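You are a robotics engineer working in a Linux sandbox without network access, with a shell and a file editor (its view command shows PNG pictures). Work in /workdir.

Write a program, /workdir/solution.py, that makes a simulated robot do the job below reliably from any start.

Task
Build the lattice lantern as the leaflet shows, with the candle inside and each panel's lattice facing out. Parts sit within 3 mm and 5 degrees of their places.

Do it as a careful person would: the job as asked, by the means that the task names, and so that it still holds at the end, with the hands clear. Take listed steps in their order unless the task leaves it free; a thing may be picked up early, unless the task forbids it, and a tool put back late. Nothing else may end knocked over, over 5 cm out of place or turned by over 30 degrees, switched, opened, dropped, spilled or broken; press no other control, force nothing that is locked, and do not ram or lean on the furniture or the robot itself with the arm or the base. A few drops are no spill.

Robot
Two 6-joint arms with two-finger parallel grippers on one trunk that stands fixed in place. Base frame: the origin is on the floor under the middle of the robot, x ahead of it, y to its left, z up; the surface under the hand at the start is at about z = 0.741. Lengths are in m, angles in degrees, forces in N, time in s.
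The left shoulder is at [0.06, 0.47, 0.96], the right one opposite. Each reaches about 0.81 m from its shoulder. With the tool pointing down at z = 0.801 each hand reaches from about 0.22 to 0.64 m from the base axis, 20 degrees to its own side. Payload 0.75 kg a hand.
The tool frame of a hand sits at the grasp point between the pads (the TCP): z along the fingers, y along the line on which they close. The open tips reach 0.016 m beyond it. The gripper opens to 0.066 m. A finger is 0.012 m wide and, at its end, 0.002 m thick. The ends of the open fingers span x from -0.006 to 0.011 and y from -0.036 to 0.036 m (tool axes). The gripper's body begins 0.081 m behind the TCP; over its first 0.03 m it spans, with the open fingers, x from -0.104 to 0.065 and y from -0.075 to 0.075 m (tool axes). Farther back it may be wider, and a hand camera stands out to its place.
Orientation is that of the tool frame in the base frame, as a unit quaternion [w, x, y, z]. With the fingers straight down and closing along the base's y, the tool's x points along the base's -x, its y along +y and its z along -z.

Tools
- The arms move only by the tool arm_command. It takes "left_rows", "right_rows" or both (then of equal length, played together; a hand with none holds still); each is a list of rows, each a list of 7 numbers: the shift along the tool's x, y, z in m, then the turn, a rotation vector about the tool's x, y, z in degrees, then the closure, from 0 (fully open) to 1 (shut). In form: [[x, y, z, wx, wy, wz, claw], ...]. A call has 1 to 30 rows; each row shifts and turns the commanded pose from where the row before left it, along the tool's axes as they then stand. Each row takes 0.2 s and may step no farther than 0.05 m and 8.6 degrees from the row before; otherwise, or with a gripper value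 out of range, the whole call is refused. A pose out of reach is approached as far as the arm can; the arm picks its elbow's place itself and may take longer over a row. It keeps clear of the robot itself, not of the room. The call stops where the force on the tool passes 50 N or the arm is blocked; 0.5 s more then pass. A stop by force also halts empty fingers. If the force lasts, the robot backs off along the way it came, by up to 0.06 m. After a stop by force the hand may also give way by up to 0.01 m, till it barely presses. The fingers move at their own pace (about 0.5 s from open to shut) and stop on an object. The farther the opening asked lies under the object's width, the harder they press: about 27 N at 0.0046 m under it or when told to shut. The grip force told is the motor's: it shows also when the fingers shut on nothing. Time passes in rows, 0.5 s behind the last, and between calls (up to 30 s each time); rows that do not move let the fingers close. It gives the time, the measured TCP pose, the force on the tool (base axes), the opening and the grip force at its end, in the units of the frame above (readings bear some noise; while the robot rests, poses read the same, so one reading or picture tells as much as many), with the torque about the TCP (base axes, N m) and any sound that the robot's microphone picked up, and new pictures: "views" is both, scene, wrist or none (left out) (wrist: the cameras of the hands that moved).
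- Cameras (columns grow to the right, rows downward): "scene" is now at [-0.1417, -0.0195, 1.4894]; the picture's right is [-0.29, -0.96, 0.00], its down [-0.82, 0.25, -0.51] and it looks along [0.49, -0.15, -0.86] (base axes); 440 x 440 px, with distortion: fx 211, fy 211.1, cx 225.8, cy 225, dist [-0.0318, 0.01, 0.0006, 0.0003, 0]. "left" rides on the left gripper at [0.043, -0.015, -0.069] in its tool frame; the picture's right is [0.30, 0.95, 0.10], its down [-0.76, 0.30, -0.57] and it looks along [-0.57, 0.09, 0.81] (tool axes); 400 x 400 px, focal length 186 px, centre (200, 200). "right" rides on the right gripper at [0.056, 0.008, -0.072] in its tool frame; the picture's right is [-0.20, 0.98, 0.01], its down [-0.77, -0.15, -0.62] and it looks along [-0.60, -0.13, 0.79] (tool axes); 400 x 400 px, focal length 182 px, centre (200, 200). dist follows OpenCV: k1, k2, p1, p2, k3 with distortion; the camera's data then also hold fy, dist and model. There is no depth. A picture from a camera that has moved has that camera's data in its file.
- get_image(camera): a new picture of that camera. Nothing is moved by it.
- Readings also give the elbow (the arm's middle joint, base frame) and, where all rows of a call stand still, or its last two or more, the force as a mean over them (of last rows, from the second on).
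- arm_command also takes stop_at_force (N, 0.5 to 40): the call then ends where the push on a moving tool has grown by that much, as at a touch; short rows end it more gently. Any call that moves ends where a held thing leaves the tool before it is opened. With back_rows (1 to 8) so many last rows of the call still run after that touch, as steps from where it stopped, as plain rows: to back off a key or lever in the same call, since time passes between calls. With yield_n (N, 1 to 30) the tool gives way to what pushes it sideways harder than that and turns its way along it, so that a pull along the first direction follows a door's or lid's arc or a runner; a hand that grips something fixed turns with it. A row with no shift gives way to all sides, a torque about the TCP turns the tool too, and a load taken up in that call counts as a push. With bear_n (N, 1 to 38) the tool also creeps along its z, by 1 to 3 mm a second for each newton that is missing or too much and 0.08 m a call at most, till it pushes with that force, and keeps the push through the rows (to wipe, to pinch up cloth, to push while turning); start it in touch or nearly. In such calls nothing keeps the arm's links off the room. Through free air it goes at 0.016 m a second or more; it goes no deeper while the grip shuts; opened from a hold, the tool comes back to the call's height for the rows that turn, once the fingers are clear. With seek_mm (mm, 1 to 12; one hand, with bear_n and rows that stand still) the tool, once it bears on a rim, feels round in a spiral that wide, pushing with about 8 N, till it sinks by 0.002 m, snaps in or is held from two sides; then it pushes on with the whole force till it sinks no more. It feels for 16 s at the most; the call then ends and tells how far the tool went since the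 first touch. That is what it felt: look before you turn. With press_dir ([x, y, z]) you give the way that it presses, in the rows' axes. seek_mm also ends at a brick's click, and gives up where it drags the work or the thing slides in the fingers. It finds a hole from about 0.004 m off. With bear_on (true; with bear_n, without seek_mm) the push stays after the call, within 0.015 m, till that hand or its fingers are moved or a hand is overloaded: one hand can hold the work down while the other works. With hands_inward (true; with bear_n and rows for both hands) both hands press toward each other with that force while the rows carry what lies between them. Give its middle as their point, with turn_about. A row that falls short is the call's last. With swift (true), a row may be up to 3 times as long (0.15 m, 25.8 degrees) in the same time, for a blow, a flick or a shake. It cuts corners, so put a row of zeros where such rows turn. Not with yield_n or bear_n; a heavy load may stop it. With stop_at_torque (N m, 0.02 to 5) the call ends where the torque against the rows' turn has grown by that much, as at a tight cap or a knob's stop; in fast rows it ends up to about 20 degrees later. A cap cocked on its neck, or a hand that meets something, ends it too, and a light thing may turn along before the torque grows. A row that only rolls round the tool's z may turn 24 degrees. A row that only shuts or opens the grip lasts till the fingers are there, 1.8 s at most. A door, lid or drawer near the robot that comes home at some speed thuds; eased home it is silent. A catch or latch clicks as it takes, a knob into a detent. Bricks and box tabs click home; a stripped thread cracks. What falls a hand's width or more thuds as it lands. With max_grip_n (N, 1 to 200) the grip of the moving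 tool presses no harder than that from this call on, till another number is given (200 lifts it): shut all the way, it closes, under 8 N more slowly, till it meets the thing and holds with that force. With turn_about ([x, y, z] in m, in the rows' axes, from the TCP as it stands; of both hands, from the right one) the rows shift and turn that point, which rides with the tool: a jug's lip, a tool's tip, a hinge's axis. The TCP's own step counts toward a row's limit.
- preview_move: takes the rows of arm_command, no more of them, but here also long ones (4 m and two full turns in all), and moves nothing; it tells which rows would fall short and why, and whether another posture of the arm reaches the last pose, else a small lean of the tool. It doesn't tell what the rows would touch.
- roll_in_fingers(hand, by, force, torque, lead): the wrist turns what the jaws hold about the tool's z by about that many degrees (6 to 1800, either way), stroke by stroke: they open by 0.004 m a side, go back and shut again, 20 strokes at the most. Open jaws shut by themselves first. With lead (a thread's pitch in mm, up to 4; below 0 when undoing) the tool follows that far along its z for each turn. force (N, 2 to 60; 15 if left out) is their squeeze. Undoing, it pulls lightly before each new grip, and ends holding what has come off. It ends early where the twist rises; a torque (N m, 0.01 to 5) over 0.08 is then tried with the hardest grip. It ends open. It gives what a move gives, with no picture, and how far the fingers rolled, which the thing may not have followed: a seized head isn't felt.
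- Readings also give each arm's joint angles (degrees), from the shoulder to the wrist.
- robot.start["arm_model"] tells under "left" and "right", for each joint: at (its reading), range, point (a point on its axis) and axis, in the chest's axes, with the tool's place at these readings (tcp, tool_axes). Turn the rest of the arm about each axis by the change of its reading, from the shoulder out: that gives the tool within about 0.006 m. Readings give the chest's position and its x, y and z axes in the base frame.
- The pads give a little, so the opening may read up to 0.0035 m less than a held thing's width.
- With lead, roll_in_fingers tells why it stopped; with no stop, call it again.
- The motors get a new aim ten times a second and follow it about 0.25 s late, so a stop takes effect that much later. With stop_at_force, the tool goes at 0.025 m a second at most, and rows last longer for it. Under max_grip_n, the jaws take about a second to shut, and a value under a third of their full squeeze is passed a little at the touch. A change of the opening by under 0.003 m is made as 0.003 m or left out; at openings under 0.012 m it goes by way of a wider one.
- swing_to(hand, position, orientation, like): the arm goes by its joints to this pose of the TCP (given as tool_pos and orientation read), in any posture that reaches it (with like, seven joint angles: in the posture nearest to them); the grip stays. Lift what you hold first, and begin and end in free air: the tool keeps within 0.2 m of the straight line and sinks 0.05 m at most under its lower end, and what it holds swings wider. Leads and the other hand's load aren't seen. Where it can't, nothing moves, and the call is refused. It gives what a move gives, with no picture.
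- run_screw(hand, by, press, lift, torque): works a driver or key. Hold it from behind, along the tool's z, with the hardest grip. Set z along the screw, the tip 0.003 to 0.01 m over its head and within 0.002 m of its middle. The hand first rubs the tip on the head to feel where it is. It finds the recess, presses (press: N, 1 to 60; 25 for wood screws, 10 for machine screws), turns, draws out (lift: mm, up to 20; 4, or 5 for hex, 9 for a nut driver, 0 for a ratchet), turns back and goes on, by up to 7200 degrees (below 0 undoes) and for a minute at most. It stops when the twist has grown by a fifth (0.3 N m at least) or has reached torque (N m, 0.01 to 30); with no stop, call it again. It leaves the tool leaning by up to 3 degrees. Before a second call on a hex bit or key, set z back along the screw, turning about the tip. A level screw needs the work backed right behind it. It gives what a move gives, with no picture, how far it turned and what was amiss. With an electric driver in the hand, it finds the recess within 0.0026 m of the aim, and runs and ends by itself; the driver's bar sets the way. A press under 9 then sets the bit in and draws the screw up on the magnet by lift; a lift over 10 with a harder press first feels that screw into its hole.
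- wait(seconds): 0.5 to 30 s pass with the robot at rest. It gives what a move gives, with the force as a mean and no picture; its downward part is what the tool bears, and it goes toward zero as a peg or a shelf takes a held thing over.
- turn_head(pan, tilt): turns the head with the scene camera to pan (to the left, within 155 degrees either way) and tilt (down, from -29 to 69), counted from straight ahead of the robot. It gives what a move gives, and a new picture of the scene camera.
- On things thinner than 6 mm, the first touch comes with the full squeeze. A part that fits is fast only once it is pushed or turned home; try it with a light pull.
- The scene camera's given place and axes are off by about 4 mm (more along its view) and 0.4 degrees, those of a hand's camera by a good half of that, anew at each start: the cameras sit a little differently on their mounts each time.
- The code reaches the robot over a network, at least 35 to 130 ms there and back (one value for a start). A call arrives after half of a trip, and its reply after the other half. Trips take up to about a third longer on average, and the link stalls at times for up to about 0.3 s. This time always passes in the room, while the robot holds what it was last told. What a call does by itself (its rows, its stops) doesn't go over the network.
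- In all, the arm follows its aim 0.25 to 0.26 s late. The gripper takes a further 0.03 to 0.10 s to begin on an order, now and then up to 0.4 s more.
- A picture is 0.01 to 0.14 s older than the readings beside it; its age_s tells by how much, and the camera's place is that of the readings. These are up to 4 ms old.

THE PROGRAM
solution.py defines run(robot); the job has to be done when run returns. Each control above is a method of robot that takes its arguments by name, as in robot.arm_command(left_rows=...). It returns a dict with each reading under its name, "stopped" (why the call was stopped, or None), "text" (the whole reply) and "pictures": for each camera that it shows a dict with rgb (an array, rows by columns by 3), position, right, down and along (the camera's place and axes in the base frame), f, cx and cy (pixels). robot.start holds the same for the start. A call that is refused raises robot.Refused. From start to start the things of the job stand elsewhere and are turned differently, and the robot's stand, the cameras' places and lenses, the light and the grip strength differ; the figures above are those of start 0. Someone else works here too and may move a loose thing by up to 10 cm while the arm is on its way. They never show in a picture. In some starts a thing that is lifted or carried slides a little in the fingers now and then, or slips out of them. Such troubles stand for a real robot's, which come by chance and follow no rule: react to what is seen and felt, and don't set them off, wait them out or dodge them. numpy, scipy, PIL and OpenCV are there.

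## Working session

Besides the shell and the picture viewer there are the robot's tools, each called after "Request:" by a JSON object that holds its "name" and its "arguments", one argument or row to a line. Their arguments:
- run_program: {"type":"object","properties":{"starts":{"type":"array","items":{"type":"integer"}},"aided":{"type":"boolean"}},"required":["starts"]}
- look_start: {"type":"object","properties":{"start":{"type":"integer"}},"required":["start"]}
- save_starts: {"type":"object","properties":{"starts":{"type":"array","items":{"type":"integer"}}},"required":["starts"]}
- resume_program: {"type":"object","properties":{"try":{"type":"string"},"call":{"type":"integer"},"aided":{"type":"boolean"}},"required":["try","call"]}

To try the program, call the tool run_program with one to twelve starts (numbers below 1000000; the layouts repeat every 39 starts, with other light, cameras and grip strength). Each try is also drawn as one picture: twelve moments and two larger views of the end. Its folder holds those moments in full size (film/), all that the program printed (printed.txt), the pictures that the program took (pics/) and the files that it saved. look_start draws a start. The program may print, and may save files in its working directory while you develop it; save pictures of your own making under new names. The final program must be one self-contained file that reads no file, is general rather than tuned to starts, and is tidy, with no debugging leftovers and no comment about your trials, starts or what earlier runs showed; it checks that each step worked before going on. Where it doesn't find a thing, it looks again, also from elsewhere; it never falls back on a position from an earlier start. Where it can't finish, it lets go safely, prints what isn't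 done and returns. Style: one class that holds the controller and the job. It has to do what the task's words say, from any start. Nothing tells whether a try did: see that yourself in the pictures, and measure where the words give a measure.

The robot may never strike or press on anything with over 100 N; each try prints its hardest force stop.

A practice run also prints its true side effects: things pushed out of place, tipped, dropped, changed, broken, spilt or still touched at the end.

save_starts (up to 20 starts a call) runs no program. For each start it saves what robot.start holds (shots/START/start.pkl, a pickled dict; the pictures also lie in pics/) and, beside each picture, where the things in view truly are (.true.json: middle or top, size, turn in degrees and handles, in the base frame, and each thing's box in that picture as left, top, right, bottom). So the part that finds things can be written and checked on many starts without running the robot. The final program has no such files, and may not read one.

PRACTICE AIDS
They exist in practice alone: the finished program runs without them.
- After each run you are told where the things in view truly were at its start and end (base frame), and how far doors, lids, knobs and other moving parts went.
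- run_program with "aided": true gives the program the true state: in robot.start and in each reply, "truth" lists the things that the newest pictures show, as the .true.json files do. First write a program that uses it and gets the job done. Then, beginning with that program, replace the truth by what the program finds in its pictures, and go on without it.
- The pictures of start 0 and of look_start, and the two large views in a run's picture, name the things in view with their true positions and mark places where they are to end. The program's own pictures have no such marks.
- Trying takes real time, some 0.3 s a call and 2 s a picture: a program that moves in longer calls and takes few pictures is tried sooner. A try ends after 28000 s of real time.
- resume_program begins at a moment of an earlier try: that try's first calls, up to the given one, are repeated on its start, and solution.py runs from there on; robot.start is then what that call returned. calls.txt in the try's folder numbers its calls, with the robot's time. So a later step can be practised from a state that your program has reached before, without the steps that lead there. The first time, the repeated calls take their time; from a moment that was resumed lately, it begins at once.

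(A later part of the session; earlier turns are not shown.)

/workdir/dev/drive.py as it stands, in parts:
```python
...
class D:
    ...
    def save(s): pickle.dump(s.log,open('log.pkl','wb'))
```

View /workdir/v/a.png

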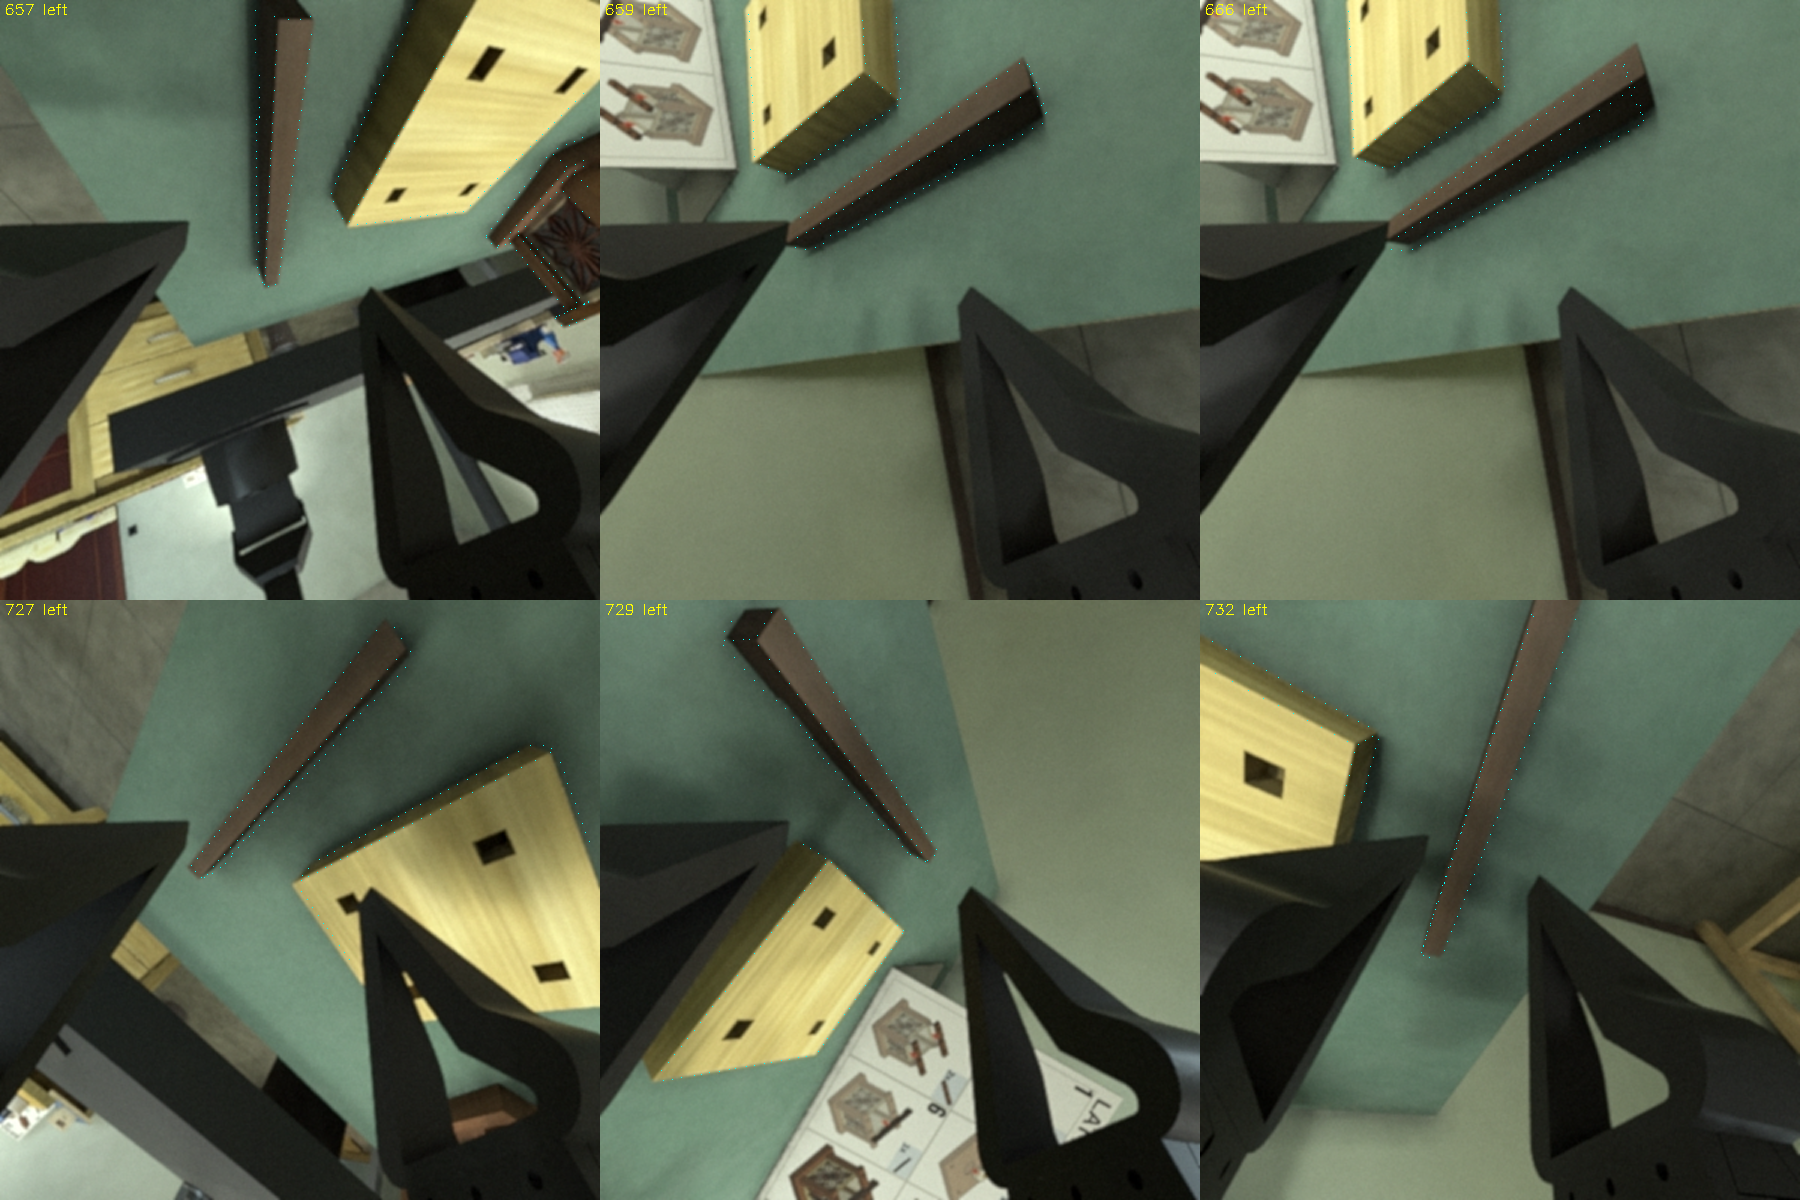

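Request:
{"name": "run_program", "arguments": {
  "starts": [77,90,91,92,93,94,95,96,97,98,99,100]
}}

```text
start 77: the program ran to its end; ended at 1606 s after 692 calls; force stops 0; side effects: none; picture: runs/038_start77/film.png
truly, at the start (base frame, m): lantern base middle [0.498, -0.051, 0.748], turned -153.0 degrees; grooved post middle [0.512, 0.227, 0.815], turned 85.0 degrees; grooved post middle [0.577, 0.225, 0.815], turned 92.0 degrees; grooved post middle [0.51, 0.162, 0.815], turned -15.0 degrees; grooved post middle [0.575, 0.16, 0.815], turned 75.0 degrees; lattice panel middle [0.419, -0.256, 0.798], turned 111.0 degrees; lattice panel middle [0.468, -0.237, 0.798], turned 111.0 degrees; lattice panel middle [0.517, -0.218, 0.798], turned 111.0 degrees; lattice panel middle [0.565, -0.199, 0.798], turned 111.0 degrees; battery candle middle [0.558, 0.096, 0.756], turned 85.0 degrees; top rail middle [0.372, 0.174, 0.745], turned 95.0 degrees; top rail middle [0.449, -0.344, 0.745], turned -8.0 degrees; dark handle bar middle [0.445, 0.183, 0.748], turned 96.0 degrees; post holder middle [0.544, 0.193, 0.751], turned -92.0 degrees; panel holder middle [0.492, -0.228, 0.751], turned -69.0 degrees
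truly, at the end (base frame, m): lantern base middle [0.376, -0.029, 0.748], turned -169.0 degrees; grooved post middle [0.414, 0.028, 0.81], turned -169.0 degrees; grooved post middle [0.433, -0.067, 0.81], turned 101.0 degrees; grooved post middle [0.319, 0.009, 0.81], turned -79.0 degrees; grooved post middle [0.338, -0.086, 0.81], turned 11.0 degrees; lattice panel middle [0.367, 0.019, 0.809], turned -169.0 degrees; lattice panel middle [0.386, -0.076, 0.809], turned 11.0 degrees; lattice panel middle [0.329, -0.039, 0.809], turned -79.0 degrees; lattice panel middle [0.424, -0.02, 0.809], turned 101.0 degrees; battery candle middle [0.376, -0.028, 0.772], turned -70.0 degrees; top rail middle [0.367, 0.018, 0.867], turned -169.0 degrees; top rail middle [0.386, -0.077, 0.867], turned 11.0 degrees; dark handle bar middle [0.376, -0.029, 0.875], turned 101.0 degrees; candleholder middle [0.324, -0.639, 0.764], turned -5.0 degrees; candleholder middle [0.528, -0.572, 0.761], turned -152.0 degrees; panel holder middle [0.491, -0.228, 0.751], turned -68.0 degrees

start 90: the program ran to its end; ended at 1681 s after 729 calls; force stops 0; side effects: none; picture: runs/038_start90/film.png
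truly, at the start (base frame, m): lantern base middle [0.482, 0.045, 0.748], turned 5.0 degrees; grooved post middle [0.436, 0.369, 0.822], turned 116.0 degrees; grooved post middle [0.507, 0.387, 0.822], turned 117.0 degrees; grooved post middle [0.453, 0.299, 0.822], turned -72.0 degrees; grooved post middle [0.524, 0.316, 0.822], turned 0.0 degrees; lattice panel middle [0.348, -0.134, 0.803], turned 98.0 degrees; lattice panel middle [0.406, -0.126, 0.803], turned 98.0 degrees; lattice panel middle [0.464, -0.118, 0.803], turned 98.0 degrees; lattice panel middle [0.521, -0.111, 0.803], turned 98.0 degrees; battery candle middle [0.404, 0.154, 0.756], turned 167.0 degrees; top rail middle [0.292, 0.091, 0.743], turned 51.0 degrees; top rail middle [0.307, 0.3, 0.743], turned 142.0 degrees; dark handle bar middle [0.356, -0.338, 0.748], turned 65.0 degrees; panel holder middle [0.435, -0.122, 0.751], turned -82.0 degrees; post holder middle [0.48, 0.343, 0.751], turned -76.0 degrees; candleholder middle [0.396, -0.461, 0.76], turned -51.0 degrees
truly, at the end (base frame, m): lantern base middle [0.344, 0.027, 0.748], turned 4.0 degrees; grooved post middle [0.401, -0.023, 0.816], turned 94.0 degrees; grooved post middle [0.286, 0.077, 0.816], turned -86.0 degrees; grooved post middle [0.293, -0.031, 0.816], turned 4.0 degrees; grooved post middle [0.394, 0.085, 0.816], turned -176.0 degrees; lattice panel middle [0.34, 0.081, 0.816], turned -176.0 degrees; lattice panel middle [0.289, 0.023, 0.816], turned -86.0 degrees; lattice panel middle [0.347, -0.027, 0.816], turned 4.0 degrees; lattice panel middle [0.397, 0.03, 0.816], turned 94.0 degrees; top rail middle [0.34, 0.081, 0.881], turned 4.0 degrees; top rail middle [0.347, -0.027, 0.881], turned 4.0 degrees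; dark handle bar middle [0.343, 0.027, 0.889], turned 94.0 degrees; candleholder middle [0.396, -0.461, 0.76], turned -51.0 degrees; candleholder middle [0.52, -0.454, 0.762], turned -34.0 degrees; post holder middle [0.479, 0.343, 0.751], turned -76.0 degrees; display tray left wall middle [0.457, -0.536, 0.738], turned to -0.0 degrees (shut 90.0, open 0.0)
truly, parts that move: display tray left wall turns from 90 (shut) to 0 (open) degrees: -0 at the start, -0 to -0 on the way, -0 at the end
Trouble: handle 1 does not sit in its seat

start 91: the program ran to its end; ended at 1480 s after 671 calls; force stops 0; side effects: none; picture: runs/038_start91/film.png
truly, at the start (base frame, m): lantern base middle [0.505, 0.067, 0.752], turned -125.0 degrees; grooved post middle [0.591, 0.356, 0.819], turned 93.0 degrees; grooved post middle [0.656, 0.347, 0.819], turned 160.0 degrees; grooved post middle [0.583, 0.291, 0.819], turned -21.0 degrees; grooved post middle [0.647, 0.283, 0.819], turned -111.0 degrees; lattice panel middle [0.344, -0.093, 0.802], turned -96.0 degrees; lattice panel middle [0.396, -0.098, 0.802], turned 84.0 degrees; lattice panel middle [0.448, -0.103, 0.802], turned 84.0 degrees; lattice panel middle [0.5, -0.108, 0.802], turned 84.0 degrees; battery candle middle [0.368, 0.352, 0.759], turned 70.0 degrees; top rail middle [0.428, 0.322, 0.748], turned -93.0 degrees; top rail middle [0.491, 0.384, 0.748], turned -85.0 degrees; dark handle bar middle [0.528, -0.259, 0.752], turned 108.0 degrees; panel holder middle [0.422, -0.1, 0.755], turned -96.0 degrees; candleholder middle [0.418, -0.409, 0.764], turned -66.0 degrees
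truly, at the end (base frame, m): lantern base middle [0.39, 0.045, 0.752], turned -96.0 degrees; grooved post middle [0.347, 0.099, 0.813], turned -96.0 degrees; grooved post middle [0.432, -0.008, 0.813], turned 84.0 degrees; grooved post middle [0.336, 0.003, 0.813], turned -6.0 degrees; grooved post middle [0.443, 0.088, 0.813], turned 174.0 degrees; lattice panel middle [0.341, 0.05, 0.813], turned -96.0 degrees; lattice panel middle [0.395, 0.094, 0.813], turned 174.0 degrees; lattice panel middle [0.384, -0.003, 0.813], turned -6.0 degrees; lattice panel middle [0.437, 0.04, 0.813], turned 84.0 degrees; top rail middle [0.384, -0.003, 0.871], turned 174.0 degrees; top rail middle [0.395, 0.094, 0.871], turned 174.0 degrees; dark handle bar middle [0.39, 0.046, 0.879], turned -96.0 degrees; candleholder middle [0.418, -0.409, 0.764], turned -66.0 degrees; candleholder middle [0.541, -0.41, 0.764], turned -131.0 degrees; display tray left wall middle [0.426, -0.557, 0.743], turned to -0.0 degrees (shut 90.0, open 0.0); display tray left ear middle [0.541, -0.56, 0.743], turned to -0.0 degrees (shut 90.0, open 0.0)
truly, parts that move: display tray left wall turns from 90 (shut) to 0 (open) degrees: -0 at the start, -0 to -0 on the way, -0 at the end; display tray left ear turns from 90 (shut) to 0 (open) degrees: -0 at the start, -0 to -0 on the way, -0 at the end

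start 92: the program ran to its end; ended at 1553 s after 685 calls; force stops 0; side effects: none; picture: runs/038_start92/film.png
truly, at the start (base frame, m): lantern base middle [0.528, 0.022, 0.745], turned 162.0 degrees; grooved post middle [0.564, 0.306, 0.821], turned 74.0 degrees; grooved post middle [0.636, 0.287, 0.821], turned -104.0 degrees; grooved post middle [0.545, 0.234, 0.821], turned 89.0 degrees; grooved post middle [0.617, 0.215, 0.821], turned -97.0 degrees; lattice panel middle [0.468, -0.19, 0.801], turned 90.0 degrees; lattice panel middle [0.527, -0.19, 0.801], turned 90.0 degrees; lattice panel middle [0.586, -0.189, 0.801], turned 90.0 degrees; lattice panel middle [0.645, -0.189, 0.801], turned 90.0 degrees; battery candle middle [0.377, -0.128, 0.753], turned -97.0 degrees; top rail middle [0.344, 0.095, 0.741], turned -85.0 degrees; top rail middle [0.39, 0.256, 0.741], turned -97.0 degrees; dark handle bar middle [0.38, -0.352, 0.745], turned 75.0 degrees; panel holder middle [0.557, -0.19, 0.748], turned -90.0 degrees; post holder middle [0.591, 0.261, 0.748], turned -105.0 degrees; candleholder middle [0.511, -0.495, 0.756], turned -40.0 degrees
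truly, at the end (base frame, m): lantern base middle [0.367, 0.002, 0.745], turned 178.0 degrees; grooved post middle [0.42, -0.055, 0.815], turned 88.0 degrees; grooved post middle [0.424, 0.055, 0.815], turned 178.0 degrees; grooved post middle [0.31, -0.051, 0.815], turned -2.0 degrees; grooved post middle [0.314, 0.059, 0.815], turned -93.0 degrees; lattice panel middle [0.312, 0.004, 0.814], turned -93.0 degrees; lattice panel middle [0.365, -0.053, 0.814], turned -2.0 degrees; lattice panel middle [0.422, 0.0, 0.814], turned 87.0 degrees; lattice panel middle [0.369, 0.057, 0.814], turned 178.0 degrees; top rail middle [0.365, -0.053, 0.88], turned -2.0 degrees; top rail middle [0.369, 0.057, 0.88], turned -2.0 degrees; dark handle bar middle [0.367, 0.002, 0.888], turned -92.0 degrees; candleholder middle [0.35, -0.503, 0.756], turned -80.0 degrees; candleholder middle [0.511, -0.495, 0.756], turned -40.0 degrees; display tray left wall middle [0.41, -0.645, 0.735], turned to -0.0 degrees (shut 90.0, open 0.0); post holder middle [0.588, 0.262, 0.748], turned -104.0 degrees
truly, parts that move: display tray left wall turns from 90 (shut) to 0 (open) degrees: -0 at the start, -0 to -0 on the way, -0 at the end

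start 93: the program ran to its end; ended at 1466 s after 652 calls; force stops 0; side effects: none; picture: runs/038_start93/film.png
truly, at the start (base frame, m): lantern base middle [0.519, 0.112, 0.755], turned -9.0 degrees; grooved post middle [0.53, 0.357, 0.822], turned 158.0 degrees; grooved post middle [0.593, 0.339, 0.822], turned -99.0 degrees; grooved post middle [0.512, 0.295, 0.822], turned -29.0 degrees; grooved post middle [0.575, 0.277, 0.822], turned -29.0 degrees; lattice panel middle [0.4, -0.059, 0.805], turned 80.0 degrees; lattice panel middle [0.451, -0.068, 0.805], turned 80.0 degrees; lattice panel middle [0.502, -0.077, 0.805], turned 80.0 degrees; lattice panel middle [0.553, -0.086, 0.805], turned 80.0 degrees; battery candle middle [0.304, 0.104, 0.763], turned -14.0 degrees; top rail middle [0.503, 0.448, 0.751], turned -168.0 degrees; top rail middle [0.432, -0.224, 0.751], turned -162.0 degrees; dark handle bar middle [0.392, 0.337, 0.755], turned -3.0 degrees; panel holder middle [0.477, -0.072, 0.758], turned -100.0 degrees; post holder middle [0.553, 0.317, 0.758], turned -106.0 degrees
truly, at the end (base frame, m): lantern base middle [0.338, 0.068, 0.755], turned 20.0 degrees; grooved post middle [0.309, 0.006, 0.816], turned 20.0 degrees; grooved post middle [0.367, 0.13, 0.816], turned -160.0 degrees; grooved post middle [0.4, 0.039, 0.816], turned 110.0 degrees; grooved post middle [0.276, 0.097, 0.816], turned -70.0 degrees; lattice panel middle [0.293, 0.052, 0.816], turned -70.0 degrees; lattice panel middle [0.321, 0.113, 0.816], turned -159.0 degrees; lattice panel middle [0.355, 0.023, 0.816], turned 21.0 degrees; lattice panel middle [0.384, 0.085, 0.816], turned 110.0 degrees; top rail middle [0.293, 0.051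, 0.874], turned 110.0 degrees; top rail middle [0.383, 0.085, 0.874], turned 110.0 degrees; dark handle bar middle [0.338, 0.068, 0.881], turned 20.0 degrees; candleholder middle [0.361, -0.469, 0.77], turned -150.0 degrees; candleholder middle [0.494, -0.441, 0.77], turned -161.0 degrees; display tray left wall middle [0.329, -0.549, 0.746], turned to -0.0 degrees (shut 90.0, open 0.0); display tray left ear middle [0.443, -0.557, 0.746], turned to -0.0 degrees (shut 90.0, open 0.0)
truly, parts that move: display tray left wall turns from 90 (shut) to 0 (open) degrees: -0 at the start, -0 to -0 on the way, -0 at the end; display tray left ear turns from 90 (shut) to 0 (open) degrees: -0 at the start, -0 to -0 on the way, -0 at the end
Trouble: rail 1 is not where it was

start 94: the program ran to its end; ended at 1333 s after 592 calls; force stops 0; side effects: none; picture: runs/038_start94/film.png
truly, at the start (base frame, m): lantern base middle [0.494, -0.004, 0.756], turned -2.0 degrees; grooved post middle [0.449, 0.372, 0.826], turned 90.0 degrees; grooved post middle [0.516, 0.371, 0.826], turned 166.0 degrees; grooved post middle [0.448, 0.304, 0.826], turned 166.0 degrees; grooved post middle [0.516, 0.304, 0.826], turned 94.0 degrees; lattice panel middle [0.365, -0.201, 0.808], turned 93.0 degrees; lattice panel middle [0.419, -0.199, 0.808], turned 93.0 degrees; lattice panel middle [0.473, -0.196, 0.808], turned 93.0 degrees; lattice panel middle [0.527, -0.194, 0.808], turned 93.0 degrees; battery candle middle [0.376, -0.079, 0.764], turned -148.0 degrees; top rail middle [0.488, -0.343, 0.752], turned 4.0 degrees; top rail middle [0.385, 0.113, 0.752], turned 1.0 degrees; dark handle bar middle [0.37, 0.379, 0.756], turned 101.0 degrees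; post holder middle [0.482, 0.338, 0.759], turned -90.0 degrees; panel holder middle [0.446, -0.198, 0.759], turned -87.0 degrees; leaflet middle [0.728, 0.031, 0.875], turned -106.0 degrees
truly, at the end (base frame, m): lantern base middle [0.355, -0.02, 0.756], turned 11.0 degrees; grooved post middle [0.414, -0.059, 0.82], turned 101.0 degrees; grooved post middle [0.315, -0.079, 0.82], turned 11.0 degrees; grooved post middle [0.295, 0.02, 0.82], turned -79.0 degrees; grooved post middle [0.394, 0.04, 0.82], turned -169.0 degrees; lattice panel middle [0.344, 0.03, 0.82], turned -168.0 degrees; lattice panel middle [0.306, -0.03, 0.82], turned -78.0 degrees; lattice panel middle [0.364, -0.069, 0.82], turned 11.0 degrees; lattice panel middle [0.404, -0.01, 0.82], turned 101.0 degrees; battery candle middle [0.355, -0.021, 0.781], turned -7.0 degrees; top rail middle [0.404, -0.01, 0.88], turned -79.0 degrees; top rail middle [0.305, -0.03, 0.88], turned 101.0 degrees; dark handle bar middle [0.354, -0.02, 0.888], turned 11.0 degrees; candleholder middle [0.295, -0.479, 0.771], turned -139.0 degrees; candleholder middle [0.495, -0.493, 0.771], turned 153.0 degrees; post holder middle [0.48, 0.339, 0.759], turned -92.0 degrees
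truly, parts that move: display tray left wall turns from 90 (shut) to 0 (open) degrees: -0 at the start, -0 to -0 on the way, -0 at the end; display tray left ear turns from 90 (shut) to 0 (open) degrees: -0 at the start, -0 to -0 on the way, -0 at the end

start 95: the program ran to its end; ended at 1659 s after 699 calls; force stops 0; side effects: none; picture: runs/038_start95/film.png
truly, at the start (base frame, m): lantern base middle [0.458, 0.115, 0.753], turned 75.0 degrees; grooved post middle [0.46, 0.379, 0.82], turned -111.0 degrees; grooved post middle [0.524, 0.37, 0.82], turned -19.0 degrees; grooved post middle [0.451, 0.314, 0.82], turned 172.0 degrees; grooved post middle [0.515, 0.305, 0.82], turned 6.0 degrees; lattice panel middle [0.338, -0.064, 0.803], turned 89.0 degrees; lattice panel middle [0.39, -0.065, 0.803], turned 89.0 degrees; lattice panel middle [0.442, -0.065, 0.803], turned 89.0 degrees; lattice panel middle [0.494, -0.066, 0.803], turned 89.0 degrees; battery candle middle [0.287, 0.112, 0.76], turned 139.0 degrees; top rail middle [0.31, 0.233, 0.749], turned 67.0 degrees; top rail middle [0.586, -0.059, 0.749], turned -120.0 degrees; dark handle bar middle [0.485, 0.45, 0.753], turned 13.0 degrees; panel holder middle [0.416, -0.065, 0.756], turned -91.0 degrees; post holder middle [0.488, 0.342, 0.756], turned -98.0 degrees; leaflet middle [0.723, 0.251, 0.868], turned -96.0 degrees
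truly, at the end (base frame, m): lantern base middle [0.455, 0.115, 0.753], turned 73.0 degrees; grooved post middle [0.515, 0.147, 0.814], turned 163.0 degrees; grooved post middle [0.423, 0.175, 0.814], turned -107.0 degrees; grooved post middle [0.395, 0.083, 0.814], turned -17.0 degrees; grooved post middle [0.487, 0.055, 0.814], turned 73.0 degrees; lattice panel middle [0.409, 0.13, 0.814], turned -107.0 degrees; lattice panel middle [0.469, 0.161, 0.814], turned 163.0 degrees; lattice panel middle [0.501, 0.101, 0.814], turned 73.0 degrees; lattice panel middle [0.441, 0.069, 0.814], turned -17.0 degrees; top rail middle [0.409, 0.129, 0.872], turned 73.0 degrees; top rail middle [0.501, 0.101, 0.872], turned -107.0 degrees; dark handle bar middle [0.455, 0.115, 0.879], turned 163.0 degrees; candleholder middle [0.361, -0.449, 0.767], turned -99.0 degrees; display tray left wall middle [0.375, -0.529, 0.744], turned to -0.0 degrees (shut 90.0, open 0.0); post holder middle [0.482, 0.343, 0.756], turned -98.0 degrees; display tray left ear middle [0.473, -0.47, 0.744], turned to -0.0 degrees (shut 90.0, open 0.0)
truly, parts that move: display tray left wall turns from 90 (shut) to 0 (open) degrees: -0 at the start, -0 to -0 on the way, -0 at the end; display tray left ear turns from 90 (shut) to 0 (open) degrees: -0 at the start, -0 to -0 on the way, -0 at the end
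Trouble: rail 2 sat askew in the fingers

start 96: the program ran to its end; ended at 1532 s after 672 calls; force stops 0; side effects: none; picture: runs/038_start96/film.png
truly, at the start (base frame, m): lantern base middle [0.541, -0.042, 0.745], turned -90.0 degrees; grooved post middle [0.337, 0.255, 0.817], turned 11.0 degrees; grooved post middle [0.401, 0.284, 0.817], turned -143.0 degrees; grooved post middle [0.365, 0.191, 0.817], turned -149.0 degrees; grooved post middle [0.429, 0.22, 0.817], turned 105.0 degrees; lattice panel middle [0.409, -0.231, 0.798], turned 67.0 degrees; lattice panel middle [0.461, -0.253, 0.798], turned 67.0 degrees; lattice panel middle [0.512, -0.274, 0.798], turned 67.0 degrees; lattice panel middle [0.563, -0.296, 0.798], turned 67.0 degrees; battery candle middle [0.577, 0.17, 0.753], turned -59.0 degrees; top rail middle [0.27, -0.124, 0.741], turned -88.0 degrees; top rail middle [0.374, -0.012, 0.741], turned -82.0 degrees; dark handle bar middle [0.298, 0.109, 0.745], turned -94.0 degrees; post holder middle [0.383, 0.238, 0.748], turned -66.0 degrees; panel holder middle [0.486, -0.264, 0.748], turned -113.0 degrees
truly, at the end (base frame, m): lantern base middle [0.406, -0.041, 0.745], turned -76.0 degrees; grooved post middle [0.369, -0.104, 0.811], turned 14.0 degrees; grooved post middle [0.444, 0.022, 0.811], turned -166.0 degrees; grooved post middle [0.469, -0.078, 0.811], turned 104.0 degrees; grooved post middle [0.343, -0.003, 0.811], turned -76.0 degrees; lattice panel middle [0.457, -0.028, 0.81], turned 104.0 degrees; lattice panel middle [0.393, 0.009, 0.81], turned -166.0 degrees; lattice panel middle [0.419, -0.091, 0.81], turned 14.0 degrees; lattice panel middle [0.356, -0.054, 0.81],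 turned -76.0 degrees; top rail middle [0.356, -0.054, 0.873], turned 104.0 degrees; top rail middle [0.456, -0.028, 0.873], turned 104.0 degrees; dark handle bar middle [0.406, -0.041, 0.881], turned -166.0 degrees; candleholder middle [0.344, -0.538, 0.758], turned -69.0 degrees; post holder middle [0.384, 0.237, 0.748], turned -67.0 degrees; panel holder middle [0.486, -0.264, 0.748], turned -113.0 degrees; candleholder middle [0.54, -0.617, 0.763], turned -38.0 degrees
Trouble: the right arm finds no free way

start 97: the program ran to its end; ended at 1308 s after 595 calls; force stops 0; side effects: none; picture: runs/038_start97/film.png
truly, at the start (base frame, m): lantern base middle [0.462, 0.141, 0.745], turned -150.0 degrees; grooved post middle [0.426, 0.401, 0.816], turned 70.0 degrees; grooved post middle [0.49, 0.377, 0.816], turned -21.0 degrees; grooved post middle [0.402, 0.337, 0.816], turned -32.0 degrees; grooved post middle [0.466, 0.313, 0.816], turned -97.0 degrees; lattice panel middle [0.342, -0.093, 0.798], turned 105.0 degrees; lattice panel middle [0.395, -0.079, 0.798], turned 105.0 degrees; lattice panel middle [0.448, -0.065, 0.798], turned 105.0 degrees; lattice panel middle [0.501, -0.051, 0.798], turned 105.0 degrees; battery candle middle [0.331, 0.269, 0.753], turned 59.0 degrees; top rail middle [0.407, -0.238, 0.741], turned -50.0 degrees; top rail middle [0.274, 0.416, 0.741], turned -12.0 degrees; dark handle bar middle [0.276, 0.259, 0.745], turned -67.0 degrees; post holder middle [0.446, 0.357, 0.748], turned -111.0 degrees; panel holder middle [0.421, -0.072, 0.748], turned -75.0 degrees
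truly, at the end (base frame, m): lantern base middle [0.339, 0.055, 0.745], turned -163.0 degrees; grooved post middle [0.276, 0.09, 0.81], turned -73.0 degrees; grooved post middle [0.374, 0.119, 0.81], turned -163.0 degrees; grooved post middle [0.305, -0.008, 0.81], turned 17.0 degrees; grooved post middle [0.403, 0.021, 0.81], turned 107.0 degrees; lattice panel middle [0.326, 0.104, 0.809], turned -163.0 degrees; lattice panel middle [0.291, 0.041, 0.809], turned -73.0 degrees; lattice panel middle [0.389, 0.069, 0.809], turned 107.0 degrees; lattice panel middle [0.355, 0.006, 0.809], turned 17.0 degrees; top rail middle [0.354, 0.007, 0.871], turned -163.0 degrees; top rail middle [0.325, 0.104, 0.871], turned 17.0 degrees; dark handle bar middle [0.34, 0.055, 0.879], turned -74.0 degrees; candleholder middle [0.336, -0.464, 0.762], turned -26.0 degrees; post holder middle [0.445, 0.355, 0.748], turned -109.0 degrees; display tray left wall middle [0.413, -0.531, 0.736], turned to -0.0 degrees (shut 90.0, open 0.0); candleholder middle [0.547, -0.435, 0.756], turned -104.0 degrees
truly, parts that move: display tray left wall turns from 90 (shut) to 0 (open) degrees: -0 at the start, -0 to -0 on the way, -0 at the end; display tray left ear turns from 90 (shut) to 0 (open) degrees: -0 at the start, -0 to -0 on the way, -0 at the end

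start 98: the program ran to its end; ended at 1386 s after 627 calls; force stops 0; side effects: none; picture: runs/038_start98/film.png
truly, at the start (base frame, m): lantern base middle [0.441, -0.045, 0.753], turned 92.0 degrees; grooved post middle [0.449, 0.21, 0.827], turned 155.0 degrees; grooved post middle [0.516, 0.186, 0.827], turned -20.0 degrees; grooved post middle [0.424, 0.143, 0.827], turned -115.0 degrees; grooved post middle [0.491, 0.118, 0.827], turned -97.0 degrees; lattice panel middle [0.294, -0.221, 0.808], turned 90.0 degrees; lattice panel middle [0.352, -0.221, 0.808], turned 90.0 degrees; lattice panel middle [0.409, -0.221, 0.808], turned 90.0 degrees; lattice panel middle [0.467, -0.222, 0.808], turned 90.0 degrees; battery candle middle [0.319, 0.097, 0.761], turned -84.0 degrees; top rail middle [0.241, -0.098, 0.749], turned 70.0 degrees; top rail middle [0.23, 0.201, 0.749], turned -88.0 degrees; dark handle bar middle [0.4, -0.432, 0.753], turned -103.0 degrees; panel holder middle [0.38, -0.221, 0.756], turned -90.0 degrees; candleholder middle [0.44, -0.613, 0.767], turned 162.0 degrees; candleholder middle [0.301, -0.596, 0.767], turned -38.0 degrees
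truly, at the end (base frame, m): lantern base middle [0.382, -0.026, 0.753], turned 92.0 degrees; grooved post middle [0.327, 0.025, 0.821], turned -88.0 degrees; grooved post middle [0.331, -0.081, 0.821], turned 2.0 degrees; grooved post middle [0.438, -0.077, 0.821], turned 92.0 degrees; grooved post middle [0.434, 0.03, 0.821], turned -178.0 degrees; lattice panel middle [0.436, -0.024, 0.82], turned 93.0 degrees; lattice panel middle [0.329, -0.028, 0.82], turned -87.0 degrees; lattice panel middle [0.385, -0.079, 0.82], turned 2.0 degrees; top rail middle [0.385, -0.079, 0.885], turned 2.0 degrees; top rail middle [0.38, 0.027, 0.885], turned 3.0 degrees; dark handle bar middle [0.383, -0.026, 0.893], turned -88.0 degrees; candleholder middle [0.301, -0.596, 0.767], turned -38.0 degrees; candleholder middle [0.44, -0.613, 0.767], turned 162.0 degrees; panel holder middle [0.38, -0.221, 0.756], turned -90.0 degrees; post holder middle [0.464, 0.165, 0.756], turned -107.0 degrees; display tray left ear middle [0.316, -0.68, 0.743], turned to -0.0 degrees (shut 90.0, open 0.0)
truly, parts that move: display tray left ear turns from 90 (shut) to 0 (open) degrees: -0 at the start, -0 to -0 on the way, -0 at the end

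start 99: the program ran to its end; ended at 1529 s after 660 calls; force stops 0; side effects: none; picture: runs/038_start99/film.png
truly, at the start (base frame, m): lantern base middle [0.526, 0.004, 0.754], turned 8.0 degrees; grooved post middle [0.477, 0.238, 0.82], turned 92.0 degrees; grooved post middle [0.542, 0.239, 0.82], turned -102.0 degrees; grooved post middle [0.479, 0.172, 0.82], turned 84.0 degrees; grooved post middle [0.544, 0.174, 0.82], turned 15.0 degrees; lattice panel middle [0.445, -0.261, 0.803], turned 113.0 degrees; lattice panel middle [0.493, -0.241, 0.803], turned 113.0 degrees; lattice panel middle [0.541, -0.22, 0.803], turned 113.0 degrees; lattice panel middle [0.589, -0.2, 0.803], turned 113.0 degrees; battery candle middle [0.368, -0.125, 0.761], turned -104.0 degrees; top rail middle [0.316, 0.004, 0.75], turned -69.0 degrees; top rail middle [0.361, 0.234, 0.75], turned -54.0 degrees; dark handle bar middle [0.486, -0.385, 0.754], turned 41.0 degrees; panel holder middle [0.517, -0.23, 0.756], turned -67.0 degrees; candleholder middle [0.388, -0.518, 0.765], turned -83.0 degrees; post holder middle [0.511, 0.206, 0.756], turned -88.0 degrees
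truly, at the end (base frame, m): lantern base middle [0.346, -0.013, 0.754], turned 8.0 degrees; grooved post middle [0.387, 0.042, 0.815], turned -171.0 degrees; grooved post middle [0.291, 0.028, 0.815], turned -81.0 degrees; grooved post middle [0.401, -0.054, 0.815], turned 99.0 degrees; grooved post middle [0.306, -0.068, 0.815], turned 8.0 degrees; lattice panel middle [0.339, 0.035, 0.814], turned -171.0 degrees; lattice panel middle [0.353, -0.061, 0.814], turned 9.0 degrees; lattice panel middle [0.299, -0.021, 0.814], turned -81.0 degrees; lattice panel middle [0.395, -0.007, 0.814], turned 99.0 degrees; top rail middle [0.299, -0.02, 0.872], turned -82.0 degrees; top rail middle [0.394, -0.006, 0.872], turned 99.0 degrees; dark handle bar middle [0.346, -0.013, 0.88], turned 8.0 degrees; candleholder middle [0.388, -0.518, 0.765], turned -83.0 degrees; candleholder middle [0.566, -0.492, 0.771], turned 43.0 degrees; panel holder middle [0.515, -0.231, 0.756], turned -66.0 degrees; post holder middle [0.505, 0.209, 0.756], turned -90.0 degrees
truly, parts that move: display tray left wall turns from 90 (shut) to 0 (open) degrees: -0 at the start, -0 to -0 on the way, -0 at the end

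start 100: the program ran to its end; ended at 1460 s after 677 calls; force stops 0; side effects: none; picture: runs/038_start100/film.png
truly, at the start (base frame, m): lantern base middle [0.561, 0.171, 0.759], turned -110.0 degrees; grooved post middle [0.517, 0.413, 0.829], turned 96.0 degrees; grooved post middle [0.584, 0.404, 0.829], turned 6.0 degrees; grooved post middle [0.508, 0.346, 0.829], turned -179.0 degrees; grooved post middle [0.575, 0.337, 0.829], turned 164.0 degrees; lattice panel middle [0.432, -0.101, 0.811], turned 87.0 degrees; lattice panel middle [0.486, -0.104, 0.811], turned 87.0 degrees; lattice panel middle [0.54, -0.107, 0.811], turned 87.0 degrees; lattice panel middle [0.594, -0.109, 0.811], turned 87.0 degrees; battery candle middle [0.304, 0.113, 0.767], turned -156.0 degrees; top rail middle [0.571, 0.496, 0.755], turned -10.0 degrees; top rail middle [0.412, 0.131, 0.755], turned -88.0 degrees; dark handle bar middle [0.503, -0.245, 0.759], turned 136.0 degrees; panel holder middle [0.513, -0.105, 0.762], turned -93.0 degrees; candleholder middle [0.429, -0.368, 0.777], turned -79.0 degrees; post holder middle [0.546, 0.375, 0.762], turned -98.0 degrees
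truly, at the end (base frame, m): lantern base middle [0.36, 0.032, 0.759], turned -80.0 degrees; grooved post middle [0.419, -0.008, 0.823], turned 101.0 degrees; grooved post middle [0.401, 0.091, 0.823], turned -170.0 degrees; grooved post middle [0.32, -0.027, 0.823], turned 11.0 degrees; grooved post middle [0.302, 0.073, 0.823], turned -80.0 degrees; lattice panel middle [0.352, 0.082, 0.822], turned -170.0 degrees; lattice panel middle [0.311, 0.022, 0.822], turned -79.0 degrees; lattice panel middle [0.37, -0.017, 0.822], turned 10.0 degrees; lattice panel middle [0.41, 0.041, 0.822], turned 101.0 degrees; top rail middle [0.37, -0.018, 0.883], turned -170.0 degrees; top rail middle [0.351, 0.081, 0.883], turned -170.0 degrees; dark handle bar middle [0.361, 0.032, 0.891], turned 100.0 degrees; candleholder middle [0.429, -0.368, 0.777], turned -79.0 degrees; candleholder middle [0.272, -0.4, 0.77], turned -89.0 degrees; display tray left wall middle [0.346, -0.506, 0.75], turned to -0.0 degrees (shut 90.0, open 0.0); display tray left ear middle [0.454, -0.466, 0.75], turned to -0.0 degrees (shut 90.0, open 0.0)
truly, parts that move: display tray left wall turns from 90 (shut) to 0 (open) degrees: -0 at the start, -0 to -0 on the way, -0 at the end; display tray left ear turns from 90 (shut) to 0 (open) degrees: -0 at the start, -0 to -0 on the way, -0 at the end
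```

```bash
cd /workdir && cmp solution.py runs/038_start90/solution.py && echo "same as tested" && cat > dev/chk38.py <<'EOF'
import numpy as np,glob,os
from PIL import Image,ImageDraw
# base | posts | panels | rails | handle : x y z (mm) turn
T={77:"376 -29 748 -169|414 28 810 -169,433 -67 810 101,319 9 810 -79,338 -86 810 11|367 19 809 -169,386 -76 809 11,329 -39 809 -79,424 -20 809 101|367 18 867 -169,386 -77 867 11|376 -29 875 101",
90:"344 27 748 4|401 -23 816 94,286 77 816 -86,293 -31 816 4,394 85 816 -176|340 81 816 -176,289 23 816 -86,347 -27 816 4,397 30 816 94|340 81 881 4,347 -27 881 4|343 27 889 94",
91:"390 45 752 -96|347 99 813 -96,432 -8 813 84,336 3 813 -6,443 88 813 174|341 50 813 -96,395 94 813 174,384 -3 813 -6,437 40 813 84|384 -3 871 174,395 94 871 174|390 46 879 -96",
92:"367 2 745 178|420 -55 815 88,424 55 815 178,310 -51 815 -2,314 59 815 -93|312 4 814 -93,365 -53 814 -2,422 0 814 87,369 57 814 178|365 -53 880 -2,369 57 880 -2|367 2 888 -92",
93:"338 68 755 20|309 6 816 20,367 130 816 -160,400 39 816 110,276 97 816 -70|293 52 816 -70,321 113 816 -159,355 23 816 21,384 85 816 110|293 51 874 110,383 85 874 110|338 68 881 20",
94:"355 -20 756 11|414 -59 820 101,315 -79 820 11,295 20 820 -79,394 40 820 -169|344 30 820 -168,306 -30 820 -78,364 -69 820 11,404 -10 820 101|404 -10 880 -79,305 -30 880 101|354 -20 888 11",
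95:"455 115 753 73|515 147 814 163,423 175 814 -107,395 83 814 -17,487 55 814 73|409 130 814 -107,469 161 814 163,501 101 814 73,441 69 814 -17|409 129 872 73,501 101 872 -107|455 115 879 163",
96:"406 -41 745 -76|369 -104 811 14,444 22 811 -166,469 -78 811 104,343 -3 811 -76|457 -28 810 104,393 9 810 -166,419 -91 810 14,356 -54 810 -76|356 -54 873 104,456 -28 873 104|406 -41 881 -166",
97:"339 55 745 -163|276 90 810 -73,374 119 810 -163,305 -8 810 17,403 21 810 107|326 104 809 -163,291 41 809 -73,389 69 809 107,355 6 809 17|354 7 871 -163,325 104 871 17|340 55 879 -74",
98:"382 -26 753 92|327 25 821 -88,331 -81 821 2,438 -77 821 92,434 30 821 -178|436 -24 820 93,329 -28 820 -87,385 -79 820 2|385 -79 885 2,380 27 885 3|383 -26 893 -88",
99:"346 -13 754 8|387 42 815 -171,291 28 815 -81,401 -54 815 99,306 -68 815 8|339 35 814 -171,353 -61 814 9,299 -21 814 -81,395 -7 814 99|299 -20 872 -82,394 -6 872 99|346 -13 880 8",
100:"360 32 759 -80|419 -8 823 101,401 91 823 -170,320 -27 823 11,302 73 823 -80|352 82 822 -170,311 22 822 -79,370 -17 822 10,410 41 822 101|370 -18 883 -170,351 81 883 -170|361 32 891 100"}
wrap=lambda a,m:(a+m/2)%m-m/2
for n,t in T.items():
    b,po,pa,ra,ha=[np.array([r.split() for r in g.split(',')],float) for g in t.split('|')]; b=b[0]
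    loc=lambda p:(p[:,0]-b[0]+1j*(p[:,1]-b[1]))*np.exp(-1j*np.radians(b[3]))
    s=abs(loc(po)).mean()/52/2**.5; E=[];A=[]
    for p,r,off,z,m,turn in((po,52*2**.5,45,66,360,135),(pa,52,0,65.5,360,90),(ra,52,0,128,180,90)):
        a=np.round((np.degrees(np.angle(loc(p)))-off)/90)*90+off
        E+=list(np.hypot(abs(loc(p)-r*s*np.exp(1j*np.radians(a))),p[:,2]-b[2]-z*s)); A+=list(abs(wrap(p[:,3]-b[3]-a-turn,m)))
    E.append(np.hypot(abs(loc(ha)[0]),ha[0,2]-b[2]-136*s)); A.append(abs(wrap(ha[0,3]-ra[0,3]-90,180)))
    print(n,'worst %.1f mm %.0f deg'%(max(E),max(A)))
num=lambda f:int(os.path.basename(f).split('_')[0])
pics=lambda n:sorted(glob.glob(f'runs/038_start{n}/pics/*.png'),key=num)
def sheet(items,name,cols,w):
    out=Image.new('RGB',(cols*w,-(-len(items)//cols)*w))
    for i,(n,f) in enumerate(items):
        im=Image.open(f).convert('RGB').resize((w,w)); ImageDraw.Draw(im).text((4,4),f'{n}: '+os.path.basename(f),fill=(255,255,0)); out.paste(im,(i%cols*w,i//cols*w))
    out.save(name)
sheet([(n,f) for n in T for f in pics(n)[-2:]],'v/end38.png',6,330)
sheet([(90,f) for f in pics(90)[-30:]],'v/h90.png',6,320)
EOF
python dev/chk38.py
```

```text
same as tested
77 worst 0.9 mm 0 deg
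90 worst 1.3 mm 0 deg
91 worst 1.4 mm 0 deg
92 worst 0.9 mm 1 deg
93 worst 0.7 mm 1 deg
94 worst 1.5 mm 1 deg
95 worst 1.0 mm 0 deg
96 worst 0.9 mm 0 deg
97 worst 2.0 mm 1 deg
98 worst 1.3 mm 1 deg
99 worst 1.8 mm 1 deg
100 worst 1.5 mm 1 deg
```

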